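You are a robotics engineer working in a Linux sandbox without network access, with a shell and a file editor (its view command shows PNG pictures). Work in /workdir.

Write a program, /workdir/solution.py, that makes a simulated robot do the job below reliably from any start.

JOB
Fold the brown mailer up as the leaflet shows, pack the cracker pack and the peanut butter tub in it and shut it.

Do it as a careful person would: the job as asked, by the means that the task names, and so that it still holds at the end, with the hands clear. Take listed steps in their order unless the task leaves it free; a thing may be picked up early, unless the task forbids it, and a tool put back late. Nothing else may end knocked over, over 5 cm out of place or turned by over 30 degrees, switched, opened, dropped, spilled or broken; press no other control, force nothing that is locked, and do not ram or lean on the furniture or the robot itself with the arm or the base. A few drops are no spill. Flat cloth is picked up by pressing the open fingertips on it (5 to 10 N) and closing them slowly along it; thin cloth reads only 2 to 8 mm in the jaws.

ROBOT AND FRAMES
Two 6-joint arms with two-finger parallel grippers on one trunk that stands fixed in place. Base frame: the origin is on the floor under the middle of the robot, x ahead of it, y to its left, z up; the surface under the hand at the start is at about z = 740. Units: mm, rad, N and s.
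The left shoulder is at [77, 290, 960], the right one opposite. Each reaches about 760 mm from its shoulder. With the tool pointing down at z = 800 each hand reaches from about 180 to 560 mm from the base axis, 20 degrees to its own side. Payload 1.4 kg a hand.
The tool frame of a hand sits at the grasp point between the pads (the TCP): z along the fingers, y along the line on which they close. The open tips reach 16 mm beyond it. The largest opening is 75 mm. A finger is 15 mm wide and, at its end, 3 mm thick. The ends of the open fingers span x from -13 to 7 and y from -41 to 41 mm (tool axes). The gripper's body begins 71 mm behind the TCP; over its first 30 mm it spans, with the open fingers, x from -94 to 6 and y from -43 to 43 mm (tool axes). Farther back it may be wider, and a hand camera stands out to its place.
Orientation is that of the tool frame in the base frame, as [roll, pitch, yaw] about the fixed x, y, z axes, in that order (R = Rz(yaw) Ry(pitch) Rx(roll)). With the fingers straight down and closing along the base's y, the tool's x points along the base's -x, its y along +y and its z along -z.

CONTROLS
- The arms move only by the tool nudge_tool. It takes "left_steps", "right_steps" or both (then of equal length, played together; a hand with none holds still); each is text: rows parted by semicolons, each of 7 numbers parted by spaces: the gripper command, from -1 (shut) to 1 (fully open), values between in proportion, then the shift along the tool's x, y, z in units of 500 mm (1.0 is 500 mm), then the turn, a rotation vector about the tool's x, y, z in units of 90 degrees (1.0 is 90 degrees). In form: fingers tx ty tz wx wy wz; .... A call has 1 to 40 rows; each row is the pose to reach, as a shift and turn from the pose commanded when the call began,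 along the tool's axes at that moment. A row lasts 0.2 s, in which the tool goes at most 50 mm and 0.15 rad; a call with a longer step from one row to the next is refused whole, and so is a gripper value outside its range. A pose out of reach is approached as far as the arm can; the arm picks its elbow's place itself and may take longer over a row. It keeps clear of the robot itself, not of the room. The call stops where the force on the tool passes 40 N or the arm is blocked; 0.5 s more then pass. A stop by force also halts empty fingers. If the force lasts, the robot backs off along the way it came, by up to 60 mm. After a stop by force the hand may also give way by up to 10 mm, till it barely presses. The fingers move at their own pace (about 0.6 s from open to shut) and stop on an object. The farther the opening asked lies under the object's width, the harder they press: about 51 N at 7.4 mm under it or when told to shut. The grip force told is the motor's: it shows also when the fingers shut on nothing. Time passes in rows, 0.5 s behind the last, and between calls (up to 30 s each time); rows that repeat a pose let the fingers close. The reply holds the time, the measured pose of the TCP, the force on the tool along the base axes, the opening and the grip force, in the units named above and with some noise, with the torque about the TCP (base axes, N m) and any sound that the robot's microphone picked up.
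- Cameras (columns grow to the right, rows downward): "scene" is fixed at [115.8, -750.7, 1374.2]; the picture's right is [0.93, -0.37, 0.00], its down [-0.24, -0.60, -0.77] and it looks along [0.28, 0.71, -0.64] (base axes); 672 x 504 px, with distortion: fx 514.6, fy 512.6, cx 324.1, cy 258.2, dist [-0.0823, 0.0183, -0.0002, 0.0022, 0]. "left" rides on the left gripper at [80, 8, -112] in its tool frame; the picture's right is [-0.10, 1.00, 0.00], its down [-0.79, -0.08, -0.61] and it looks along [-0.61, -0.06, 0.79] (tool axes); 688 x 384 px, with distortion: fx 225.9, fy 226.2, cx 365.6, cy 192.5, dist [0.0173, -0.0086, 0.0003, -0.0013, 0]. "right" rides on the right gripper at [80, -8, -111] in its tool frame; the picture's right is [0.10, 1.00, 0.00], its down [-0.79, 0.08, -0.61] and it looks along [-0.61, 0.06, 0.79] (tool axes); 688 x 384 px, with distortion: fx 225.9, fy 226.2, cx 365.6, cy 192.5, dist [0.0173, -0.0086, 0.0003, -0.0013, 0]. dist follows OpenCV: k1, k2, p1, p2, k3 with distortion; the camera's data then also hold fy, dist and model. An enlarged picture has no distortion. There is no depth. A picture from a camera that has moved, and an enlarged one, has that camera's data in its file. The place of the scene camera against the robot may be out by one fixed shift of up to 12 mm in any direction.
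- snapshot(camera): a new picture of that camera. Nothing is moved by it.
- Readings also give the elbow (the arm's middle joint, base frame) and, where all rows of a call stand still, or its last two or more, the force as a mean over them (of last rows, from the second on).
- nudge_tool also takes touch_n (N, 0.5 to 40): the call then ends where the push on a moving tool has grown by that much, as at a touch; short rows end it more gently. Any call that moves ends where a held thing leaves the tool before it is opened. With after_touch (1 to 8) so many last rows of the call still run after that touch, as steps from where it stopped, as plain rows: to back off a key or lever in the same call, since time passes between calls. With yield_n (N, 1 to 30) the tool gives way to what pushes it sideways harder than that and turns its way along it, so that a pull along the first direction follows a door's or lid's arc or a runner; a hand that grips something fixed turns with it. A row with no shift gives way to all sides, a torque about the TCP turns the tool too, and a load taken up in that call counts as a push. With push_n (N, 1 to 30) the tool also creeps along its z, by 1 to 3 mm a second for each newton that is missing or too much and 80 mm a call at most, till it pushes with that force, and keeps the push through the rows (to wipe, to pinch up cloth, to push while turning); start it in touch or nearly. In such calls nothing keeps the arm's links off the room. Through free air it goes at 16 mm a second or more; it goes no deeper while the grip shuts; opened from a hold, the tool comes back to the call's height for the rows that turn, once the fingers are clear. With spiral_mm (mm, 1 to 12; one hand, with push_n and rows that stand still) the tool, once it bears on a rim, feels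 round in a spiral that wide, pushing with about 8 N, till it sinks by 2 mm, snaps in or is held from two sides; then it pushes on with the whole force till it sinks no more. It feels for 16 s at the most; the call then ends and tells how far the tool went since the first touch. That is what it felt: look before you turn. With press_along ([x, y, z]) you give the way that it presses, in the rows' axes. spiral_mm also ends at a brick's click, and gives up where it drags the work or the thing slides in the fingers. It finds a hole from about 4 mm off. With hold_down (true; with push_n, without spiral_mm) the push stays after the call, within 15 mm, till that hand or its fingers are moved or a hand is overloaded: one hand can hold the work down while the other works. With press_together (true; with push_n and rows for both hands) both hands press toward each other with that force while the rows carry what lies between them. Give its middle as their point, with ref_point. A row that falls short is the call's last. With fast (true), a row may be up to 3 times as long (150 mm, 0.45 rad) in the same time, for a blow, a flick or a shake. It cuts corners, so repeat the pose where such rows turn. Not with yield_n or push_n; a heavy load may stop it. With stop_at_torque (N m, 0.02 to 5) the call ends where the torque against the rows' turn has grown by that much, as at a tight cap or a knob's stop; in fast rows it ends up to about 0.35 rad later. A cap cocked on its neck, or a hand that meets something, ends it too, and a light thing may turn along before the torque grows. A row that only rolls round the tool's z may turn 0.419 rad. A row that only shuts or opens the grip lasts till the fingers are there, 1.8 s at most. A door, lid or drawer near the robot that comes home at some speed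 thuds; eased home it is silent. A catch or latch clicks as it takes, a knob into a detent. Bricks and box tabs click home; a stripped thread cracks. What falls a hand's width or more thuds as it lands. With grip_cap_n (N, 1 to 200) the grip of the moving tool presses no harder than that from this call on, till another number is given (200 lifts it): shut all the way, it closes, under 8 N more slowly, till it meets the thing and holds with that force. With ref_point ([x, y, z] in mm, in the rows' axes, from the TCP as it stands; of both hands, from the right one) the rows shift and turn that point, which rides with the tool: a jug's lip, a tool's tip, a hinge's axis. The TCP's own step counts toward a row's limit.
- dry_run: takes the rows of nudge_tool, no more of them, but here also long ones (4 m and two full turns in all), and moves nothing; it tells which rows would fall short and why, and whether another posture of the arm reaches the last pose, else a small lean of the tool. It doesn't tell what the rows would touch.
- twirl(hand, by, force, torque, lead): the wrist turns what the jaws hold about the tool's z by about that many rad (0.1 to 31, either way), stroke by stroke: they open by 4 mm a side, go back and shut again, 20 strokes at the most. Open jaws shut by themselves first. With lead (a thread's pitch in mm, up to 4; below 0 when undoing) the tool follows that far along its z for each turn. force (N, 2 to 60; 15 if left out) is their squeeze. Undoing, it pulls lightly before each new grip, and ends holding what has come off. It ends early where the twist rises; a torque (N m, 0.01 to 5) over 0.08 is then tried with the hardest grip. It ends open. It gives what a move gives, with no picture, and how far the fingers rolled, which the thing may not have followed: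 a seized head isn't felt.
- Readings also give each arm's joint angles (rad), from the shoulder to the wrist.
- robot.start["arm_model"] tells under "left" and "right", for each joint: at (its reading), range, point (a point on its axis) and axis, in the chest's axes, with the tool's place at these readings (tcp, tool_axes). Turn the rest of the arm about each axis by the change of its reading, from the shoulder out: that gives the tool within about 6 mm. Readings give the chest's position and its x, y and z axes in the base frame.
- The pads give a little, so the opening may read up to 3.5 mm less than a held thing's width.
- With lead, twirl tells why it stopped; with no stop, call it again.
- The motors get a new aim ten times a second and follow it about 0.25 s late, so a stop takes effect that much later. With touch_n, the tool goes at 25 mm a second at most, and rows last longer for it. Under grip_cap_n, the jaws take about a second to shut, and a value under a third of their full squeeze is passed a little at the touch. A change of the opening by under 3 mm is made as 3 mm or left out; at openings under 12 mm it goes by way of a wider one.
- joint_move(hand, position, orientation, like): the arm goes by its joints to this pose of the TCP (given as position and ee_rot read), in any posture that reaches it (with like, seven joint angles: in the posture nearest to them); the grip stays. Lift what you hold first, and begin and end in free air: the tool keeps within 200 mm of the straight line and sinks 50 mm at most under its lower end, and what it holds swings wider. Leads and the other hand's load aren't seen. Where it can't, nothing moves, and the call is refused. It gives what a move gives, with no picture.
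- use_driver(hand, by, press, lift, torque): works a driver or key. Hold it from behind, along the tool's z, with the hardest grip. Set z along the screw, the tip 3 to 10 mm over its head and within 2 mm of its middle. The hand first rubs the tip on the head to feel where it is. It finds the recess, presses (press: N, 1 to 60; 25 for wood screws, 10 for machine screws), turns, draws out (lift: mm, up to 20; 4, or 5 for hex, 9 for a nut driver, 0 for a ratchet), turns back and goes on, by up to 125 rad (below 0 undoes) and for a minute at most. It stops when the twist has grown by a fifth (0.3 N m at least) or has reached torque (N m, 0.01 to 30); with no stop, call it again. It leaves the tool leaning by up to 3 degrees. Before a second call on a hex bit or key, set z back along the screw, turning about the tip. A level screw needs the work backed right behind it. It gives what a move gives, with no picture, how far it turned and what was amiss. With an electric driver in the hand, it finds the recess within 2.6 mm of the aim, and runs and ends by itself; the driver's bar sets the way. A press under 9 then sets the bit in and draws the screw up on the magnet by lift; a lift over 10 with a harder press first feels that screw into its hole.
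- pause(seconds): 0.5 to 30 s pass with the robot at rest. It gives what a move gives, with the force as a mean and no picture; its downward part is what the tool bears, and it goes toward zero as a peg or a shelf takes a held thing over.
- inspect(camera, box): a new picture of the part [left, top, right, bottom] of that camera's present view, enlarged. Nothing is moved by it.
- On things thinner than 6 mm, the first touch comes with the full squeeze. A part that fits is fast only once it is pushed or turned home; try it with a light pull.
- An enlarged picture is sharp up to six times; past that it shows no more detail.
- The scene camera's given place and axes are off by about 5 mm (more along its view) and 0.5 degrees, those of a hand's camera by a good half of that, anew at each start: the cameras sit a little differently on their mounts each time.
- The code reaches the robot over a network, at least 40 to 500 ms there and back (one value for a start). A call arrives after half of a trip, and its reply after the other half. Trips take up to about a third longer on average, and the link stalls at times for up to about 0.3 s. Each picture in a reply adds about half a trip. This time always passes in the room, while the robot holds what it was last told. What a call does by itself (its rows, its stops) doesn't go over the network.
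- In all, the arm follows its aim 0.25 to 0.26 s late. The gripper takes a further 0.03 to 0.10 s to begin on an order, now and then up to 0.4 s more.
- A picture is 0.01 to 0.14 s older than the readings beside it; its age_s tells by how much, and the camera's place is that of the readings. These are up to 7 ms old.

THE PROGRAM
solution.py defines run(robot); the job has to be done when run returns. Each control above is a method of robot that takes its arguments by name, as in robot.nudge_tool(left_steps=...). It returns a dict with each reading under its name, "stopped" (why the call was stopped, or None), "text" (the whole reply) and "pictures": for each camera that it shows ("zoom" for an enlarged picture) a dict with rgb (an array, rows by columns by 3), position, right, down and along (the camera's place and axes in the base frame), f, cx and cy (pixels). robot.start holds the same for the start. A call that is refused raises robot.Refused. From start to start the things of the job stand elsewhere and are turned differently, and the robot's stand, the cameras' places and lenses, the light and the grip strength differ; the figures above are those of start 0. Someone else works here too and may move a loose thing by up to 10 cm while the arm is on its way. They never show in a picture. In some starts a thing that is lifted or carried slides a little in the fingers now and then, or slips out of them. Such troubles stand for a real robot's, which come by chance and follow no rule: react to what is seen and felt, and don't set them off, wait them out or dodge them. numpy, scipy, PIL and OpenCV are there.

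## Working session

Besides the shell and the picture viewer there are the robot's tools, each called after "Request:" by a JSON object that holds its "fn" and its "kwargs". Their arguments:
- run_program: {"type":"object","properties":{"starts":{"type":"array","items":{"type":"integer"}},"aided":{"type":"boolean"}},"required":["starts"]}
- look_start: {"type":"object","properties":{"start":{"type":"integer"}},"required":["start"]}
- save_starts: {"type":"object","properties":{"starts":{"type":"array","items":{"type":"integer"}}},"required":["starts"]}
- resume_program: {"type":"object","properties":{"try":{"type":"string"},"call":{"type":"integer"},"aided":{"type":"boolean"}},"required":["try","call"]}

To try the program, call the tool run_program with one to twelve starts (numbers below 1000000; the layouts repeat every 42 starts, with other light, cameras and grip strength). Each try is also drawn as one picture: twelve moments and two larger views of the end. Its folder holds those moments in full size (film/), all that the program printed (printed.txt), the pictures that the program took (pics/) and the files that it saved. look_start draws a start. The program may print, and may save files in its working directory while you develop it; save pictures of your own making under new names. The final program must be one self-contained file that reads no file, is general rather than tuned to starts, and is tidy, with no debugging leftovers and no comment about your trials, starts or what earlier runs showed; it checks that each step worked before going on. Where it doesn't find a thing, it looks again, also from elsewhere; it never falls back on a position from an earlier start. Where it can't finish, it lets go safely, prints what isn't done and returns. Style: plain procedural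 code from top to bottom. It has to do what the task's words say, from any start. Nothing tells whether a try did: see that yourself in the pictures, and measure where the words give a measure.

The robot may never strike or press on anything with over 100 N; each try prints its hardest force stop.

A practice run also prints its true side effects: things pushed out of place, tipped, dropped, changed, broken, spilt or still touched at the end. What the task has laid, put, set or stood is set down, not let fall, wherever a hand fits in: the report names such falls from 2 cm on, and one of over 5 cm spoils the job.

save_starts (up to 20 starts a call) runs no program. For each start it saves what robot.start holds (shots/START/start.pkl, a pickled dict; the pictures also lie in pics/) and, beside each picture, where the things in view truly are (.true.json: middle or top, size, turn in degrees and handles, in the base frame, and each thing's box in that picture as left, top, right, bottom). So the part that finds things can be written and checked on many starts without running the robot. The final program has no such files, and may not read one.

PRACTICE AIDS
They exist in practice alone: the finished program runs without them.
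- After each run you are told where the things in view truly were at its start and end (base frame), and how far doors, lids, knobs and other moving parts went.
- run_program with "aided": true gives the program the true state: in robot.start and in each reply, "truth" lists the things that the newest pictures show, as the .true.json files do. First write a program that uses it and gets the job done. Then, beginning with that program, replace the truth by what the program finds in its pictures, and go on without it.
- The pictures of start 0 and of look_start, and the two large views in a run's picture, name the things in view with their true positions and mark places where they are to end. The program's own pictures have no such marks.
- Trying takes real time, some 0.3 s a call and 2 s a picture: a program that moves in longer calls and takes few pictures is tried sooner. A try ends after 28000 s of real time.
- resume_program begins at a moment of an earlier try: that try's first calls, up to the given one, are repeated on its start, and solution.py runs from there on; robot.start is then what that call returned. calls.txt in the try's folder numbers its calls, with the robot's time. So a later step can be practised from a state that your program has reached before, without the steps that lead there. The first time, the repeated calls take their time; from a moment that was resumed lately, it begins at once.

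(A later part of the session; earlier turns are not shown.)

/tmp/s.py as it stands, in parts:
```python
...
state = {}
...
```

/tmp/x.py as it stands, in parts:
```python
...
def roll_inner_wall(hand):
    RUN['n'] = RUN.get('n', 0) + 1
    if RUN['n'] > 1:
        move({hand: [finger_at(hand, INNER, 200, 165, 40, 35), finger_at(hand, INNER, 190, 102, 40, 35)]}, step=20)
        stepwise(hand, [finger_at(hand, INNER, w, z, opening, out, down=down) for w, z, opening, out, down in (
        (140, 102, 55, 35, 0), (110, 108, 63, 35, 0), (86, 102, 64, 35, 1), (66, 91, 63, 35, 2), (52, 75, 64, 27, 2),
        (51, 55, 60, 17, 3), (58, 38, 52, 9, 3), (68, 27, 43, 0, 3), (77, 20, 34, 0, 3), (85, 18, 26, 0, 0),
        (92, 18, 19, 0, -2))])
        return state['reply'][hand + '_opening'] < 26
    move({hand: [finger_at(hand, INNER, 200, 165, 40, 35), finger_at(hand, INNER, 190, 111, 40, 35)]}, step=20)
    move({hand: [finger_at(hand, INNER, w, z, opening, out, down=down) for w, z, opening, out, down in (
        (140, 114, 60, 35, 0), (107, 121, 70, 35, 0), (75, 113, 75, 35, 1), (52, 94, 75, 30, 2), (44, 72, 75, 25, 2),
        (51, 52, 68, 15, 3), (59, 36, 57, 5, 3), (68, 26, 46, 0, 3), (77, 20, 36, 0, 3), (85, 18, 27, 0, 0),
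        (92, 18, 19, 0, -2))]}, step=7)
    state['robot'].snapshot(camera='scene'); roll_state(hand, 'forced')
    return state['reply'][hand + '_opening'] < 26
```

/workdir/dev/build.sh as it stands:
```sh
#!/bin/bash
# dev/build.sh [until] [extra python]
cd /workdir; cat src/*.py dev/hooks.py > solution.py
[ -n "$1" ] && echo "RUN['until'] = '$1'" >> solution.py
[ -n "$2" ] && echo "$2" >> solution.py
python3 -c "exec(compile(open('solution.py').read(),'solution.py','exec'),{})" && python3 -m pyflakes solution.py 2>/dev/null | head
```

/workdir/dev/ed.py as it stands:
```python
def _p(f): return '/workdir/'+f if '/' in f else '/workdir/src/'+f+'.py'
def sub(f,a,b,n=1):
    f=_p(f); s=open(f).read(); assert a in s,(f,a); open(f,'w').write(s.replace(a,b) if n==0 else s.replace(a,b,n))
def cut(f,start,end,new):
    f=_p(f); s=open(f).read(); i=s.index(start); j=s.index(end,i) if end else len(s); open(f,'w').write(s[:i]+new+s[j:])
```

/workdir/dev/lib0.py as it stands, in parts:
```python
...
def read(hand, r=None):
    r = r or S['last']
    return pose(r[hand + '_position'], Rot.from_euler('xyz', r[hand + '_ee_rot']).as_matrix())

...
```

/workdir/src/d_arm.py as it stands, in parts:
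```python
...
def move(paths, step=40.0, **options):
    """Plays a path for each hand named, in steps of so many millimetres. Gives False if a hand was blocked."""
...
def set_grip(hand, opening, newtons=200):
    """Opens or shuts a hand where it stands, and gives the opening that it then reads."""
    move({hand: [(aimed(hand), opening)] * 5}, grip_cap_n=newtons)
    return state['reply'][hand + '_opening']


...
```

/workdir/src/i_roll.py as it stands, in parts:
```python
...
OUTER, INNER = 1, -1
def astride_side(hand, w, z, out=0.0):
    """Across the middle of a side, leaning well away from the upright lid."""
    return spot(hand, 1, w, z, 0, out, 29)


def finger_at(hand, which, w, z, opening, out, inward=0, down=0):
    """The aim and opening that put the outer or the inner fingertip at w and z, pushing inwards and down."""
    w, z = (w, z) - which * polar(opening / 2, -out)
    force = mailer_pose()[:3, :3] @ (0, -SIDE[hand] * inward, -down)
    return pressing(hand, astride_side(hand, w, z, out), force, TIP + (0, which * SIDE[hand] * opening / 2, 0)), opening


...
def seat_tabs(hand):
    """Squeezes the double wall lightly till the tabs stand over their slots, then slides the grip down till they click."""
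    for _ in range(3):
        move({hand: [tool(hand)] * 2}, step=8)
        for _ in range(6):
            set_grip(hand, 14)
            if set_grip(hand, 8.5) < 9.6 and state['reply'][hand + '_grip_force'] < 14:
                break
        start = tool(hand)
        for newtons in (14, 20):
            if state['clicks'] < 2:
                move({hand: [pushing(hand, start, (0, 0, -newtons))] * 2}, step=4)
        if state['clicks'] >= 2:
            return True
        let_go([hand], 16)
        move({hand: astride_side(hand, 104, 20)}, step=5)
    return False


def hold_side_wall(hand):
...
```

```bash
cd /workdir; cat runs/107*/log.txt | cut -c1-170 | tail -n +5
```

```text
  STOP 228 roll_inner_wall<roll_side in row 36 (left hand): the held thing left the tool; the commanded pose 
  STOP 229 roll_inner_wall<roll_side in row 1 (left hand): the held thing left the tool; the commanded pose i
forced A90 B80 C99 ears 90 90 | inner u-1 w93 z21 r=50.9 gap=7.0 | outer u-1 w111 z21 r=19 gap=1.3 | o19 box [0. 0. 0.] F [0. 0. 0.]
  seat_tabs left -> False c256 box [389  19  -2]  lbe=90 lt=86 li=93
  leave_side_wall left c259 box [389  19  -2]  
    look c262 l ok [0.71] 1s err [-7.2 -4.9 -0.2] lbe=93(90) lo=88(90) lt=64(86)!! li=79(93)!!
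start A90 B86 C93 ears 90 90 | inner u2 w191 z105 r=-35.4 gap=-90.2 | outer u2 w224 z82 r=81 gap=113.8 | o40 box [0. 0. 0.] F [ 1.8 -1.7 -2.4]
wp0 A90 B86 C93 ears 90 90 | inner u2 w140 z103 r=-32.4 gap=-39.3 | outer u2 w186 z71 r=70 gap=75.7 | o56 box [0. 0. 0.] F [ 0.2 -0.5 -1.1]
wp1 A90 B86 C93 ears 90 90 | inner u-1 w110 z105 r=-33.9 gap=-9.3 | outer u-1 w162 z69 r=68 gap=51.8 | o63 box [0. 0. 0.] F [-0.2  0.3  0.8]
wp2 A90 B86 C93 ears 90 90 | inner u-2 w88 z98 r=-26.6 gap=12.9 | outer u-3 w140 z62 r=61 gap=29.7 | o63 box [0. 0. 0.] F [ 0.2 -0.2 -0.8]
wp3 A90 B86 C93 ears 90 90 | inner u-7 w72 z81 r=-9.6 gap=29.1 | outer u-8 w124 z47 r=45 gap=13.9 | o63 box [0. 0. 0.] F [ 1.  -1.2 -1.6]
wp4 A90 B86 C93 ears 90 90 | inner u-7 w59 z67 r=4.8 gap=41.6 | outer u-8 w116 z40 r=39 gap=5.6 | o63 box [0. 0. 0.] F [ 1.1 -1.2 -2.4]
wp5 A90 B86 C93 ears 90 90 | inner u-12 w60 z44 r=27.9 gap=39.6 | outer u-13 w118 z28 r=27 gap=8.1 | o60 box [0. 0. 0.] F [ 0.4 -0.1 -1.2]
wp6 A90 B86 C93 ears 90 90 | inner u-11 w67 z27 r=44.3 gap=33.0 | outer u-11 w118 z21 r=19 gap=8.2 | o52 box [0. 0. 0.] F [ 0.   0.1 -0.1]
wp7 A90 B86 C93 ears 90 90 | inner u-11 w75 z19 r=52.0 gap=24.5 | outer u-11 w118 z20 r=19 gap=7.9 | o43 box [0. 0. 0.] F [ 0.6 -0.  -1. ]
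wp8 A90 B86 C93 ears 90 90 | inner u-10 w83 z13 r=58.2 gap=16.7 | outer u-9 w117 z14 r=12 gap=6.7 | o34 box [0. 0. 0.] F [ 0.3 -0.  -1.2]
wp9 A90 B86 C93 ears 90 90 | inner u-1 w85 z15 r=55.9 gap=14.7 | outer u-1 w111 z16 r=14 gap=1.4 | o26 box [1. 0. 0.] F [-0.1  0.1  0.6]
wp10 A90 B86 C93 ears 90 90 | inner u3 w92 z19 r=52.5 gap=7.4 | outer u3 w111 z19 r=17 gap=1.5 | o19 box [ 1. -1.  0.] F [-0.  -0.3  1.1]
  seat_tabs left -> False c303 box [389  19  -2]  lt=88 li=92
  leave_side_wall left c306 box [389  19  -2]  
    look c308 l ok [0.66] 1s err [-7.5 -4.4 -0.4] lbe=95(90)!! lo=43(90)!! lt=65(88)!! li=77(92)!!
start A90 B88 C92 ears 90 90 | inner u1 w190 z104 r=-34.5 gap=-88.5 | outer u1 w222 z81 r=80 gap=111.9 | o40 box [0. 0. 0.] F [-0.2  0.2  0.1]
wp0 A90 B88 C92 ears 90 90 | inner u2 w141 z104 r=-33.6 gap=-40.4 | outer u2 w186 z72 r=71 gap=76.1 | o55 box [0. 0. 0.] F [ 1.4 -1.7 -2.3]
wp1 A90 B88 C92 ears 90 90 | inner u-1 w111 z107 r=-36.3 gap=-10.1 | outer u-1 w164 z70 r=69 gap=53.3 | o64 box [0. 0. 0.] F [ 1.  -1.2 -1.7]
wp2 A90 B88 C92 ears 90 90 | inner u-5 w89 z97 r=-26.4 gap=11.8 | outer u-6 w142 z62 r=60 gap=31.8 | o64 box [0. 0. 0.] F [ 1.1 -1.2 -1.5]
wp3 A90 B88 C92 ears 90 90 | inner u-7 w72 z83 r=-12.1 gap=28.9 | outer u-8 w125 z48 r=47 gap=14.8 | o64 box [0. 0. 0.] F [ 1.4 -1.9 -3.1]
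wp4 A90 B88 C92 ears 90 90 | inner u-7 w59 z67 r=4.6 gap=41.3 | outer u-9 w117 z39 r=38 gap=6.7 | o64 box [0. 0. 0.] F [ 0.9 -1.1 -2.4]
wp5 A90 B88 C92 ears 90 90 | inner u-12 w61 z44 r=27.2 gap=39.0 | outer u-13 w120 z28 r=27 gap=10.1 | o61 box [0. 0. 0.] F [ 0.2 -0.2 -1. ]
wp6 A90 B88 C92 ears 90 90 | inner u-12 w68 z29 r=42.4 gap=31.8 | outer u-12 w120 z22 r=21 gap=9.7 | o52 box [0. 0. 0.] F [-0.2  0.1  0.3]
wp7 A90 B88 C92 ears 90 90 | inner u-11 w76 z19 r=52.6 gap=23.4 | outer u-11 w119 z20 r=18 gap=9.4 | o43 box [0. 0. 0.] F [-0.1 -0.   0.5]
wp8 A90 B88 C92 ears 90 90 | inner u-10 w82 z13 r=57.9 gap=17.8 | outer u-10 w116 z14 r=12 gap=5.8 | o34 box [0. 0. 0.] F [ 0.9  0.  -2.1]
wp9 A90 B88 C92 ears 90 90 | inner u-2 w86 z15 r=56.1 gap=13.8 | outer u-2 w112 z15 r=14 gap=1.8 | o26 box [0. 0. 0.] F [0.1 0.  0.6]
wp10 A90 B88 C92 ears 90 90 | inner u4 w92 z21 r=50.5 gap=8.0 | outer u4 w111 z20 r=19 gap=0.9 | o19 box [ 1. -1.  0.] F [-0.2 -0.1  1.3]
  seat_tabs left -> False c347 box [388  20  -1]  
  leave_side_wall left c350 box [388  20  -2]  
    look c352 l ok [0.73] 1s err [-7.4 -4.8  0.1] lbe=96(90)!! lo=88(90) lt=66(88)!! li=90(91)
>> The mailer is not folded, packed or shut: the tabs of the left wall did not click into their slots.
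```

```bash
cd /workdir; awk '/^#228/,/^#231/' runs/107*/texts.txt | grep -v -E '^(right_|left_(ee|wrist_t|joint|elbow)|chest)' | cut -c1-220; grep -c SOUND runs/107*/log.txt; grep -h SOUND runs/09[038]*/log.txt | sed 's/.*heard/heard/' | sort | uniq -c
```

```text
#228 nudge_tool roll_inner_wall<roll_side
time: 636.6
left_position: [380.6, 118.6, 774.9]
left_wrist_force: [2.1, -0.3, -0.5]
left_opening: 18.6
left_grip_force: 0.1
left joints allow a turn about the tool's z of: [2.618, -1.571]
stopped in row 36 (left hand): the held thing left the tool; the commanded pose is now the measured one
#229 nudge_tool roll_inner_wall<roll_side
time: 638.1
left_position: [382.2, 117.6, 775.3]
left_wrist_force: [0.1, -0.6, 0.1]
left_opening: 18.6
left_grip_force: 0.0
right joints allow a turn about the tool's z of: [1.396, -2.793]
stopped in row 1 (left hand): the held thing left the tool; the commanded pose is now the measured one
#230 snapshot roll_inner_wall<roll_side
taken
#231 nudge_tool seat_tabs<roll_side
0
     54 heard: click, click
```

```bash
cd /workdir; cat > /tmp/e.py <<'EOF'
exec(open('/workdir/dev/ed.py').read())
sub('i_roll','''    """Squeezes the double wall lightly till the tabs stand over their slots, then slides the grip down till they click."""
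''','''    """Squeezes the double wall lightly till the tabs stand over their slots, then slides the grip down till they click.

    A click may go unheard, so a wall that no longer springs against the jaws also counts as fast.
    """
''')
sub('i_roll','''        move({hand: astride_side(hand, 104, 20)}, step=5)
    return False
''','''        move({hand: astride_side(hand, 104, 20)}, step=5)
    set_grip(hand, 30)
    return set_grip(hand, 14) < 16 and state['reply'][hand + '_grip_force'] < 2.5
''')
EOF
python3 /tmp/e.py; python3 - <<'EOF'
s=open('/tmp/x.py').read()
s=s.replace("""    move({hand: [finger_at(hand, INNER, w, z, opening, out, down=down) for w, z, opening, out, down in (
        (140, 114""","""    quiet(hand, [finger_at(hand, INNER, w, z, opening, out, down=down) for w, z, opening, out, down in (
        (140, 114""").replace("(92, 18, 19, 0, -2))]}, step=7)","(92, 18, 19, 0, -2))])")
s+='''
def quiet(hand, path):
    for item in path: move({hand: [item]}, step=7)
'''
open('/tmp/x.py','w').write(s)
EOF
dev/build.sh "roll_side left" "$(cat dev/x_roll.py /tmp/x.py)"
```

```text
(no output)
```

```bash
cd /workdir; ls; ls runs | tail -15; wc -l src/*.py
```

```text
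dev
pics
runs
shots
solution.py
src
start0
099_start23
099_start24
099_start25
099_start26
099_start27
099_start28
099_start29
100_start22
101_start22
102_start22
103_start22
104_start22
105_start22
106_start22
107_start22
   60 src/a_geom.py
  141 src/b_model.py
  164 src/c_vision.py
  224 src/d_arm.py
  184 src/e_look.py
   92 src/f_hands.py
   73 src/g_survey.py
  238 src/h_walls.py
  161 src/i_roll.py
  198 src/j_goods.py
  187 src/k_lid.py
   56 src/z_run.py
 1778 total
```

```bash
cd /workdir; cat src/i_roll.py; cat /tmp/x.py; cat dev/x_roll.py; cat dev/build.sh
```

```text
# ---------------------------------------------------------------- rolling the side walls

OUTER, INNER = 1, -1


def astride_side(hand, w, z, out=0.0):
    """Across the middle of a side, leaning well away from the upright lid."""
    return spot(hand, 1, w, z, 0, out, 29)


def finger_at(hand, which, w, z, opening, out, inward=0, down=0):
    """The aim and opening that put the outer or the inner fingertip at w and z, pushing inwards and down."""
    w, z = (w, z) - which * polar(opening / 2, -out)
    force = mailer_pose()[:3, :3] @ (0, -SIDE[hand] * inward, -down)
    return pressing(hand, astride_side(hand, w, z, out), force, TIP + (0, which * SIDE[hand] * opening / 2, 0)), opening


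def finger_place(hand, which):
    tip = TIP + (0, which * SIDE[hand] * state['reply'][hand + '_opening'] / 2, 0)
    return carry(inverse(mailer_pose()) @ tool(hand), tip) * (1, SIDE[hand], 1)


def raise_side(hand, tilt):
    """The other hand tips the tray, so that a finger gets under the side's edge and can raise it."""
    keeper = other(hand)
    level, edge = aimed(keeper), mailer_pose() @ pose((0, SIDE[keeper] * 108, 0))
    move({keeper: edge @ pose(rotation=turn('x', tilt * SIDE[hand])) @ inverse(edge) @ level}, step=5)
    move({hand: [finger_at(hand, OUTER, 280, 90, 75, 40), finger_at(hand, OUTER, 275, 24, 75, 40)]}, step=25)
    move({hand: [finger_at(hand, OUTER, 268, 9, 75, 40), finger_at(hand, OUTER, 234, 9, 75, 40)]}, step=8)
    move({keeper: level, hand: finger_at(hand, OUTER, 234, 18, 75, 40)}, step=5)
    arc = ((127, 22, 40), (124, 45, 40), (114, 65, 35), (100, 80, 27), (90, 89, 20))
    move({hand: [finger_at(hand, OUTER, *polar(radius, degrees) + (108.3, 1.5), 75, out, 3 * np.sin(np.radians(degrees)))
                 for radius, degrees, out in arc]}, step=8)


def break_top_crease(hand):
    """Pushes just above the narrow top strip, which a push on the far edge would leave straight.

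    If the strip comes to rest on the back wall's end, that wall is eased back a little.
    If the finger slides down the wall, it starts again higher up.
    """
    push = [finger_at(hand, OUTER, w, z, 75, 20, inward, down)
            for w, z, inward, down in ((105, 89, 6, 4), (101, 87, 8, 9), (96, 83, 7, 14), (92, 77, 4, 15))]
    for attempt in range(3):
        move({hand: raised(aimed(hand), 90 + 3 * attempt - finger_place(hand, OUTER)[2])}, step=5)
        move({hand: [raised(T, 3 * attempt * share) for (T, _), share in zip(push, (1, 1, 0.5, 0))]}, step=2.5)
        _, w, z = finger_place(hand, OUTER)
        if z > 71 and w < 92 and 'back' not in state['latched']:
            move({hand: finger_at(hand, OUTER, 94, 79, 75, 20, 2, 4)}, step=5)
            turn_back_wall([other(hand)], fold('back') - 3, mailer_place())
            move({hand: push[-1]}, step=5)
        if finger_place(hand, OUTER)[1] < 92:
            break
        move({hand: [finger_at(hand, OUTER, w, z, 75, 20) for w, z in ((118, 78), (116, 98), (103, 98))]}, step=6)
    else:
        raise Failure('the top of the %s wall could not be bent' % hand)
    move({hand: [finger_at(hand, OUTER, w, z, 75, out)
                 for w, z, out in ((92, 76, 20), (105, 90, 20), (150, 90, 30), (175, 110, 30), (180, 160, 30))]}, step=12)


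def stand_side_up(hand):
    """Leaves a side sprung halfway back, with its inner wall pointing up."""
    outer, top = hand + ' outer', hand + ' top'
    for tilt in (6.5, 8, 9.5):
        raise_side(hand, tilt)
        break_top_crease(hand)
        state['folds'] = {**state['folds'], outer: 50.0, top: 52.0, hand + ' inner': 3.0}
        loosen(6, 3)
        look({outer: (0, 90), top: (0, 66)}, [hand])
        if fold(outer) > 35 and fold(top) > 30:
            return
    raise Failure('the %s side could not be raised' % hand)


def roll_inner_wall(hand):
    """Takes the inner wall over the ears and down with the inner finger, while the outer one stands the outer wall up.

    The fingertip stays well short of the free edge, towards which it creeps. Gives False if the jaws could not close.
    """
    stages = ((140, 102, 55, 35, 0), (110, 108, 63, 35, 0), (86, 102, 64, 35, 1), (66, 91, 63, 35, 2), (52, 75, 64, 27, 2),
              (51, 55, 60, 17, 3), (58, 38, 52, 9, 3), (68, 27, 43, 0, 3), (77, 20, 34, 0, 3), (85, 18, 26, 0, 0),
              (92, 18, 19, 0, -2))
    move({hand: [finger_at(hand, INNER, 200, 165, 40, 35), finger_at(hand, INNER, 190, 102, 40, 35)]}, step=20)
    move({hand: [finger_at(hand, INNER, w, z, opening, out, down=down) for w, z, opening, out, down in stages]}, step=7)
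    return state['reply'][hand + '_opening'] < 26


def seat_tabs(hand):
    """Squeezes the double wall lightly till the tabs stand over their slots, then slides the grip down till they click.

    A click may go unheard, so a wall that no longer springs against the jaws also counts as fast.
    """
    for _ in range(3):
        move({hand: [tool(hand)] * 2}, step=8)
        for _ in range(6):
            set_grip(hand, 14)
            if set_grip(hand, 8.5) < 9.6 and state['reply'][hand + '_grip_force'] < 14:
                break
        start = tool(hand)
        for newtons in (14, 20):
            if state['clicks'] < 2:
                move({hand: [pushing(hand, start, (0, 0, -newtons))] * 2}, step=4)
        if state['clicks'] >= 2:
            return True
        let_go([hand], 16)
        move({hand: astride_side(hand, 104, 20)}, step=5)
    set_grip(hand, 30)
    return set_grip(hand, 14) < 16 and state['reply'][hand + '_grip_force'] < 2.5


def hold_side_wall(hand):
    grasp = astride_side(hand, 105, 28)
    move({hand: [(backed(grasp, 95), 45), backed(grasp, 60)]})
    move({hand: grasp}, step=15)
    if not shut_on_card([hand]):
        raise Failure('the %s wall could not be held' % hand)
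    move({hand: pushing(hand, tool(hand), (0, 0, -15))}, step=6)


def leave_side_wall(hand, opening=40):
    let_go([hand], opening)
    move({hand: backed(tool(hand), 90)}, step=15)


def roll_side(hand):
    stand_side_up(hand)
    state['clicks'] = 0
    for _ in range(3):
        if roll_inner_wall(hand) and seat_tabs(hand):
            break
        leave_side_wall(hand, 75)
        measure({hand + ' outer': (30, 90), hand + ' inner': (0, 90)}, [hand])
    else:
        raise Failure('the tabs of the %s wall did not click into their slots' % hand)
    leave_side_wall(hand)
    fast = {'front': 89.5, 'back': 88.0, hand + ' front ear': 90.0, hand + ' back ear': 90.0,
            hand + ' outer': 90.0, hand + ' top': 80.5, hand + ' inner': 99.5}
    state['folds'] = {**state['folds'], **fast}
    state['latched'].update(fast)


def change_holder():
    measure(hands=['right'])
    hold_side_wall('right')
    leave_back_ears(['left'])
    measure(hands=['left'])


def press_top(hand):
    """Presses the top strip level, which sets the tabs deep in their slots."""
    top = spot(hand, 0, 102, 72, 90, -5, 20)
    move({hand: (raised(top, 70), 0)})
    move({hand: raised(top, 15)}, step=25)
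    settle({hand: raised(top, 12)})
    lag = pose((carry(aimed(hand), TIP) - carry(tool(hand), TIP)) * (1, 1, 0))
    move({hand: [lag @ top] + [lag @ pressing(hand, top, (0, 0, -16))] * 8}, step=6)
    lift_off([hand], 70)
    stand_back([hand])
    state['folds'] = {**state['folds'], hand + ' top': 86.5, hand + ' inner': 93.5}
_roll = roll_inner_wall
def roll_inner_wall(hand):
    RUN['n'] = RUN.get('n', 0) + 1
    if RUN['n'] > 1:
        move({hand: [finger_at(hand, INNER, 200, 165, 40, 35), finger_at(hand, INNER, 190, 102, 40, 35)]}, step=20)
        stepwise(hand, [finger_at(hand, INNER, w, z, opening, out, down=down) for w, z, opening, out, down in (
        (140, 102, 55, 35, 0), (110, 108, 63, 35, 0), (86, 102, 64, 35, 1), (66, 91, 63, 35, 2), (52, 75, 64, 27, 2),
        (51, 55, 60, 17, 3), (58, 38, 52, 9, 3), (68, 27, 43, 0, 3), (77, 20, 34, 0, 3), (85, 18, 26, 0, 0),
        (92, 18, 19, 0, -2))])
        return state['reply'][hand + '_opening'] < 26
    move({hand: [finger_at(hand, INNER, 200, 165, 40, 35), finger_at(hand, INNER, 190, 111, 40, 35)]}, step=20)
    quiet(hand, [finger_at(hand, INNER, w, z, opening, out, down=down) for w, z, opening, out, down in (
        (140, 114, 60, 35, 0), (107, 121, 70, 35, 0), (75, 113, 75, 35, 1), (52, 94, 75, 30, 2), (44, 72, 75, 25, 2),
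        (51, 52, 68, 15, 3), (59, 36, 57, 5, 3), (68, 26, 46, 0, 3), (77, 20, 36, 0, 3), (85, 18, 27, 0, 0),
        (92, 18, 19, 0, -2))])
    state['robot'].snapshot(camera='scene'); roll_state(hand, 'forced')
    return state['reply'][hand + '_opening'] < 26

def quiet(hand, path):
    for item in path: move({hand: [item]}, step=7)

def roll_state(hand, tag):
    f = true_folds(); a, b, c = np.radians(np.cumsum([f[hand + ' outer'], f[hand + ' top'], f[hand + ' inner']]))
    C = np.array([108.3 + 69 * np.cos(a) + 6.8 * np.cos(b), 1.5 + 69 * np.sin(a) + 6.8 * np.sin(b)])
    d = np.array([np.cos(c), np.sin(c)]); n = np.array([np.sin(c), -np.cos(c)])
    now = true_place(); p0 = RUN.setdefault('p0', now)
    shift = SIDE[hand] * ((now - p0)[:2] @ mailer_pose()[:2, 1])
    i, o = finger_place(hand, INNER) - (0, shift, 0), finger_place(hand, OUTER) - (0, shift, 0)
    A = np.array([108.3, 1.5]); da = np.array([np.cos(a), np.sin(a)]); na = np.array([np.sin(a), -np.cos(a)])
    log('%s A%.0f B%.0f C%.0f ears %.0f %.0f | inner u%.0f w%.0f z%.0f r=%.1f gap=%.1f | outer u%.0f w%.0f z%.0f r=%.0f gap=%.1f | o%.0f box' % (
        tag, f[hand + ' outer'], f[hand + ' top'], f[hand + ' inner'], f[hand + ' front ear'], f[hand + ' back ear'], *i, (i[1:] - C) @ d, (i[1:] - C) @ n - 1.5,
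        *o, (o[1:] - A) @ da, (o[1:] - A) @ na - 1.5, state['reply'][hand + '_opening']), now - p0, 'F', push(hand))

def stepwise(hand, path):
    state['robot'].snapshot(camera='scene'); RUN.pop('p0', None); roll_state(hand, 'start')
    for k, item in enumerate(path):
        move({hand: [item]}, step=7); roll_state(hand, 'wp%d' % k)
#!/bin/bash
# dev/build.sh [until] [extra python]
cd /workdir; cat src/*.py dev/hooks.py > solution.py
[ -n "$1" ] && echo "RUN['until'] = '$1'" >> solution.py
[ -n "$2" ] && echo "$2" >> solution.py
python3 -c "exec(compile(open('solution.py').read(),'solution.py','exec'),{})" && python3 -m pyflakes solution.py 2>/dev/null | head
```

Request:
{"fn": "resume_program", "kwargs": {"try": "100_start22", "call": 217, "aided": true}}

```text
start 22: the program ran to its end; ended at 684 s after 37 calls; force stops 0; side effects: none; picture: runs/108_start22/film.png
truly, at the start (base frame, mm): brown mailer middle [406.0, 96.0, 741.0], turned -76.0 degrees; cracker pack middle [515.0, -301.0, 749.0], turned 33.0 degrees; brown mailer inside top [410.0, 97.0, 743.0], turned -76.0 degrees; peanut butter tub middle [499.0, 359.0, 752.0], turned -101.0 degrees; brown mailer right front ear middle [344.0, -60.0, 741.0], turned to -0.0 degrees (shut 90.0, open 0.0); brown mailer right wall top middle [452.0, -80.0, 741.0], turned to 0.0 degrees (shut 90.0, open 0.0); brown mailer right outer wall middle [442.0, -43.0, 741.0], turned to 0.0 degrees (shut 90.0, open 0.0); brown mailer right inner wall middle [461.0, -116.0, 741.0], turned to 0.0 degrees (shut 90.0, open 0.0); brown mailer front wall middle [309.0, 70.0, 741.0], turned to 0.0 degrees (shut 90.0, open 0.0); brown mailer right back ear middle [537.0, -10.0, 741.0],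 turned to 0.0 degrees (shut 90.0, open 0.0); brown mailer left inner wall middle [352.0, 307.0, 741.0], turned to 0.0 degrees (shut 90.0, open 0.0); brown mailer back wall middle [504.0, 121.0, 741.0], turned to -0.0 degrees (shut 90.0, open 0.0); brown mailer left wall top middle [361.0, 271.0, 741.0], turned to 0.0 degrees (shut 90.0, open 0.0); brown mailer left front ear middle [276.0, 201.0, 741.0], turned to -0.0 degrees (shut 90.0, open 0.0); brown mailer left outer wall middle [371.0, 234.0, 741.0], turned to 0.0 degrees (shut 90.0, open 0.0); brown mailer right lid wing middle [632.0, 27.0, 741.0], turned to 0.0 degrees (shut 90.0, open 0.0)
truly, at the end (base frame, mm): brown mailer middle [390.0, 17.0, 741.0], turned -93.0 degrees; cracker pack middle [429.0, -392.0, 749.0], turned 90.0 degrees; brown mailer inside top [394.0, 17.0, 743.0], turned -93.0 degrees; peanut butter tub middle [499.0, 359.0, 752.0], turned -101.0 degrees; brown mailer left lid wing middle [464.0, 137.0, 877.0], turned to 0.4 degrees (shut 90.0, open 0.0); brown mailer left wall top middle [395.0, 123.0, 811.0], turned to 82.0 degrees (shut 90.0, open 0.0); brown mailer right lid wing middle [453.0, -108.0, 877.0], turned to 0.3 degrees (shut 90.0, open 0.0); brown mailer left front ear middle [358.0, 124.0, 775.0], turned to 89.6 degrees (shut 90.0, open 0.0); brown mailer right wall top middle [385.0, -88.0, 811.0], turned to 83.0 degrees (shut 90.0, open 0.0); brown mailer left outer wall middle [395.0, 126.0, 776.0], turned to 89.7 degrees (shut 90.0, open 0.0); brown mailer left inner wall middle [394.0, 119.0, 777.0], turned to 97.4 degrees (shut 90.0, open 0.0); brown mailer right outer wall middle [385.0, -91.0, 776.0], turned to 89.6 degrees (shut 90.0, open 0.0); brown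 mailer left back ear middle [432.0, 121.0, 775.0], turned to 89.6 degrees (shut 90.0, open 0.0); brown mailer right inner wall middle [386.0, -84.0, 777.0], turned to 96.3 degrees (shut 90.0, open 0.0); brown mailer right back ear middle [422.0, -89.0, 775.0], turned to 89.6 degrees (shut 90.0, open 0.0); brown mailer front wall middle [323.0, 20.0, 776.0], turned to 89.8 degrees (shut 90.0, open 0.0)
truly, parts that move: brown mailer right front ear turns from 90 (shut) to 0 (open) degrees: -0 at the start, -0 to 89.9 on the way, 89.6 at the end; brown mailer right wall top turns from 90 (shut) to 0 (open) degrees: 0 at the start, 0 to 83 on the way, 83 at the end; brown mailer right outer wall turns from 90 (shut) to 0 (open) degrees: 0 at the start, 0 to 90.3 on the way, 89.6 at the end; brown mailer right inner wall turns from 90 (shut) to 0 (open) degrees: 0 at the start, 0 to 97.9 on the way, 96.3 at the end; brown mailer front wall turns from 90 (shut) to 0 (open) degrees: 0 at the start, 0 to 89.8 on the way, 89.8 at the end; brown mailer right back ear turns from 90 (shut) to 0 (open) degrees: 0 at the start, 0 to 89.9 on the way, 89.6 at the end; brown mailer left inner wall turns from 90 (shut) to 0 (open) degrees: 0 at the start, -0.1 to 99.2 on the way, 97.4 at the end; brown mailer back wall turns from 90 (shut) to 0 (open) degrees: -0 at the start, -0 to 89.1 on the way, 89.1 at the end
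The mailer is not folded, packed or shut: stopped after roll_side left.
```

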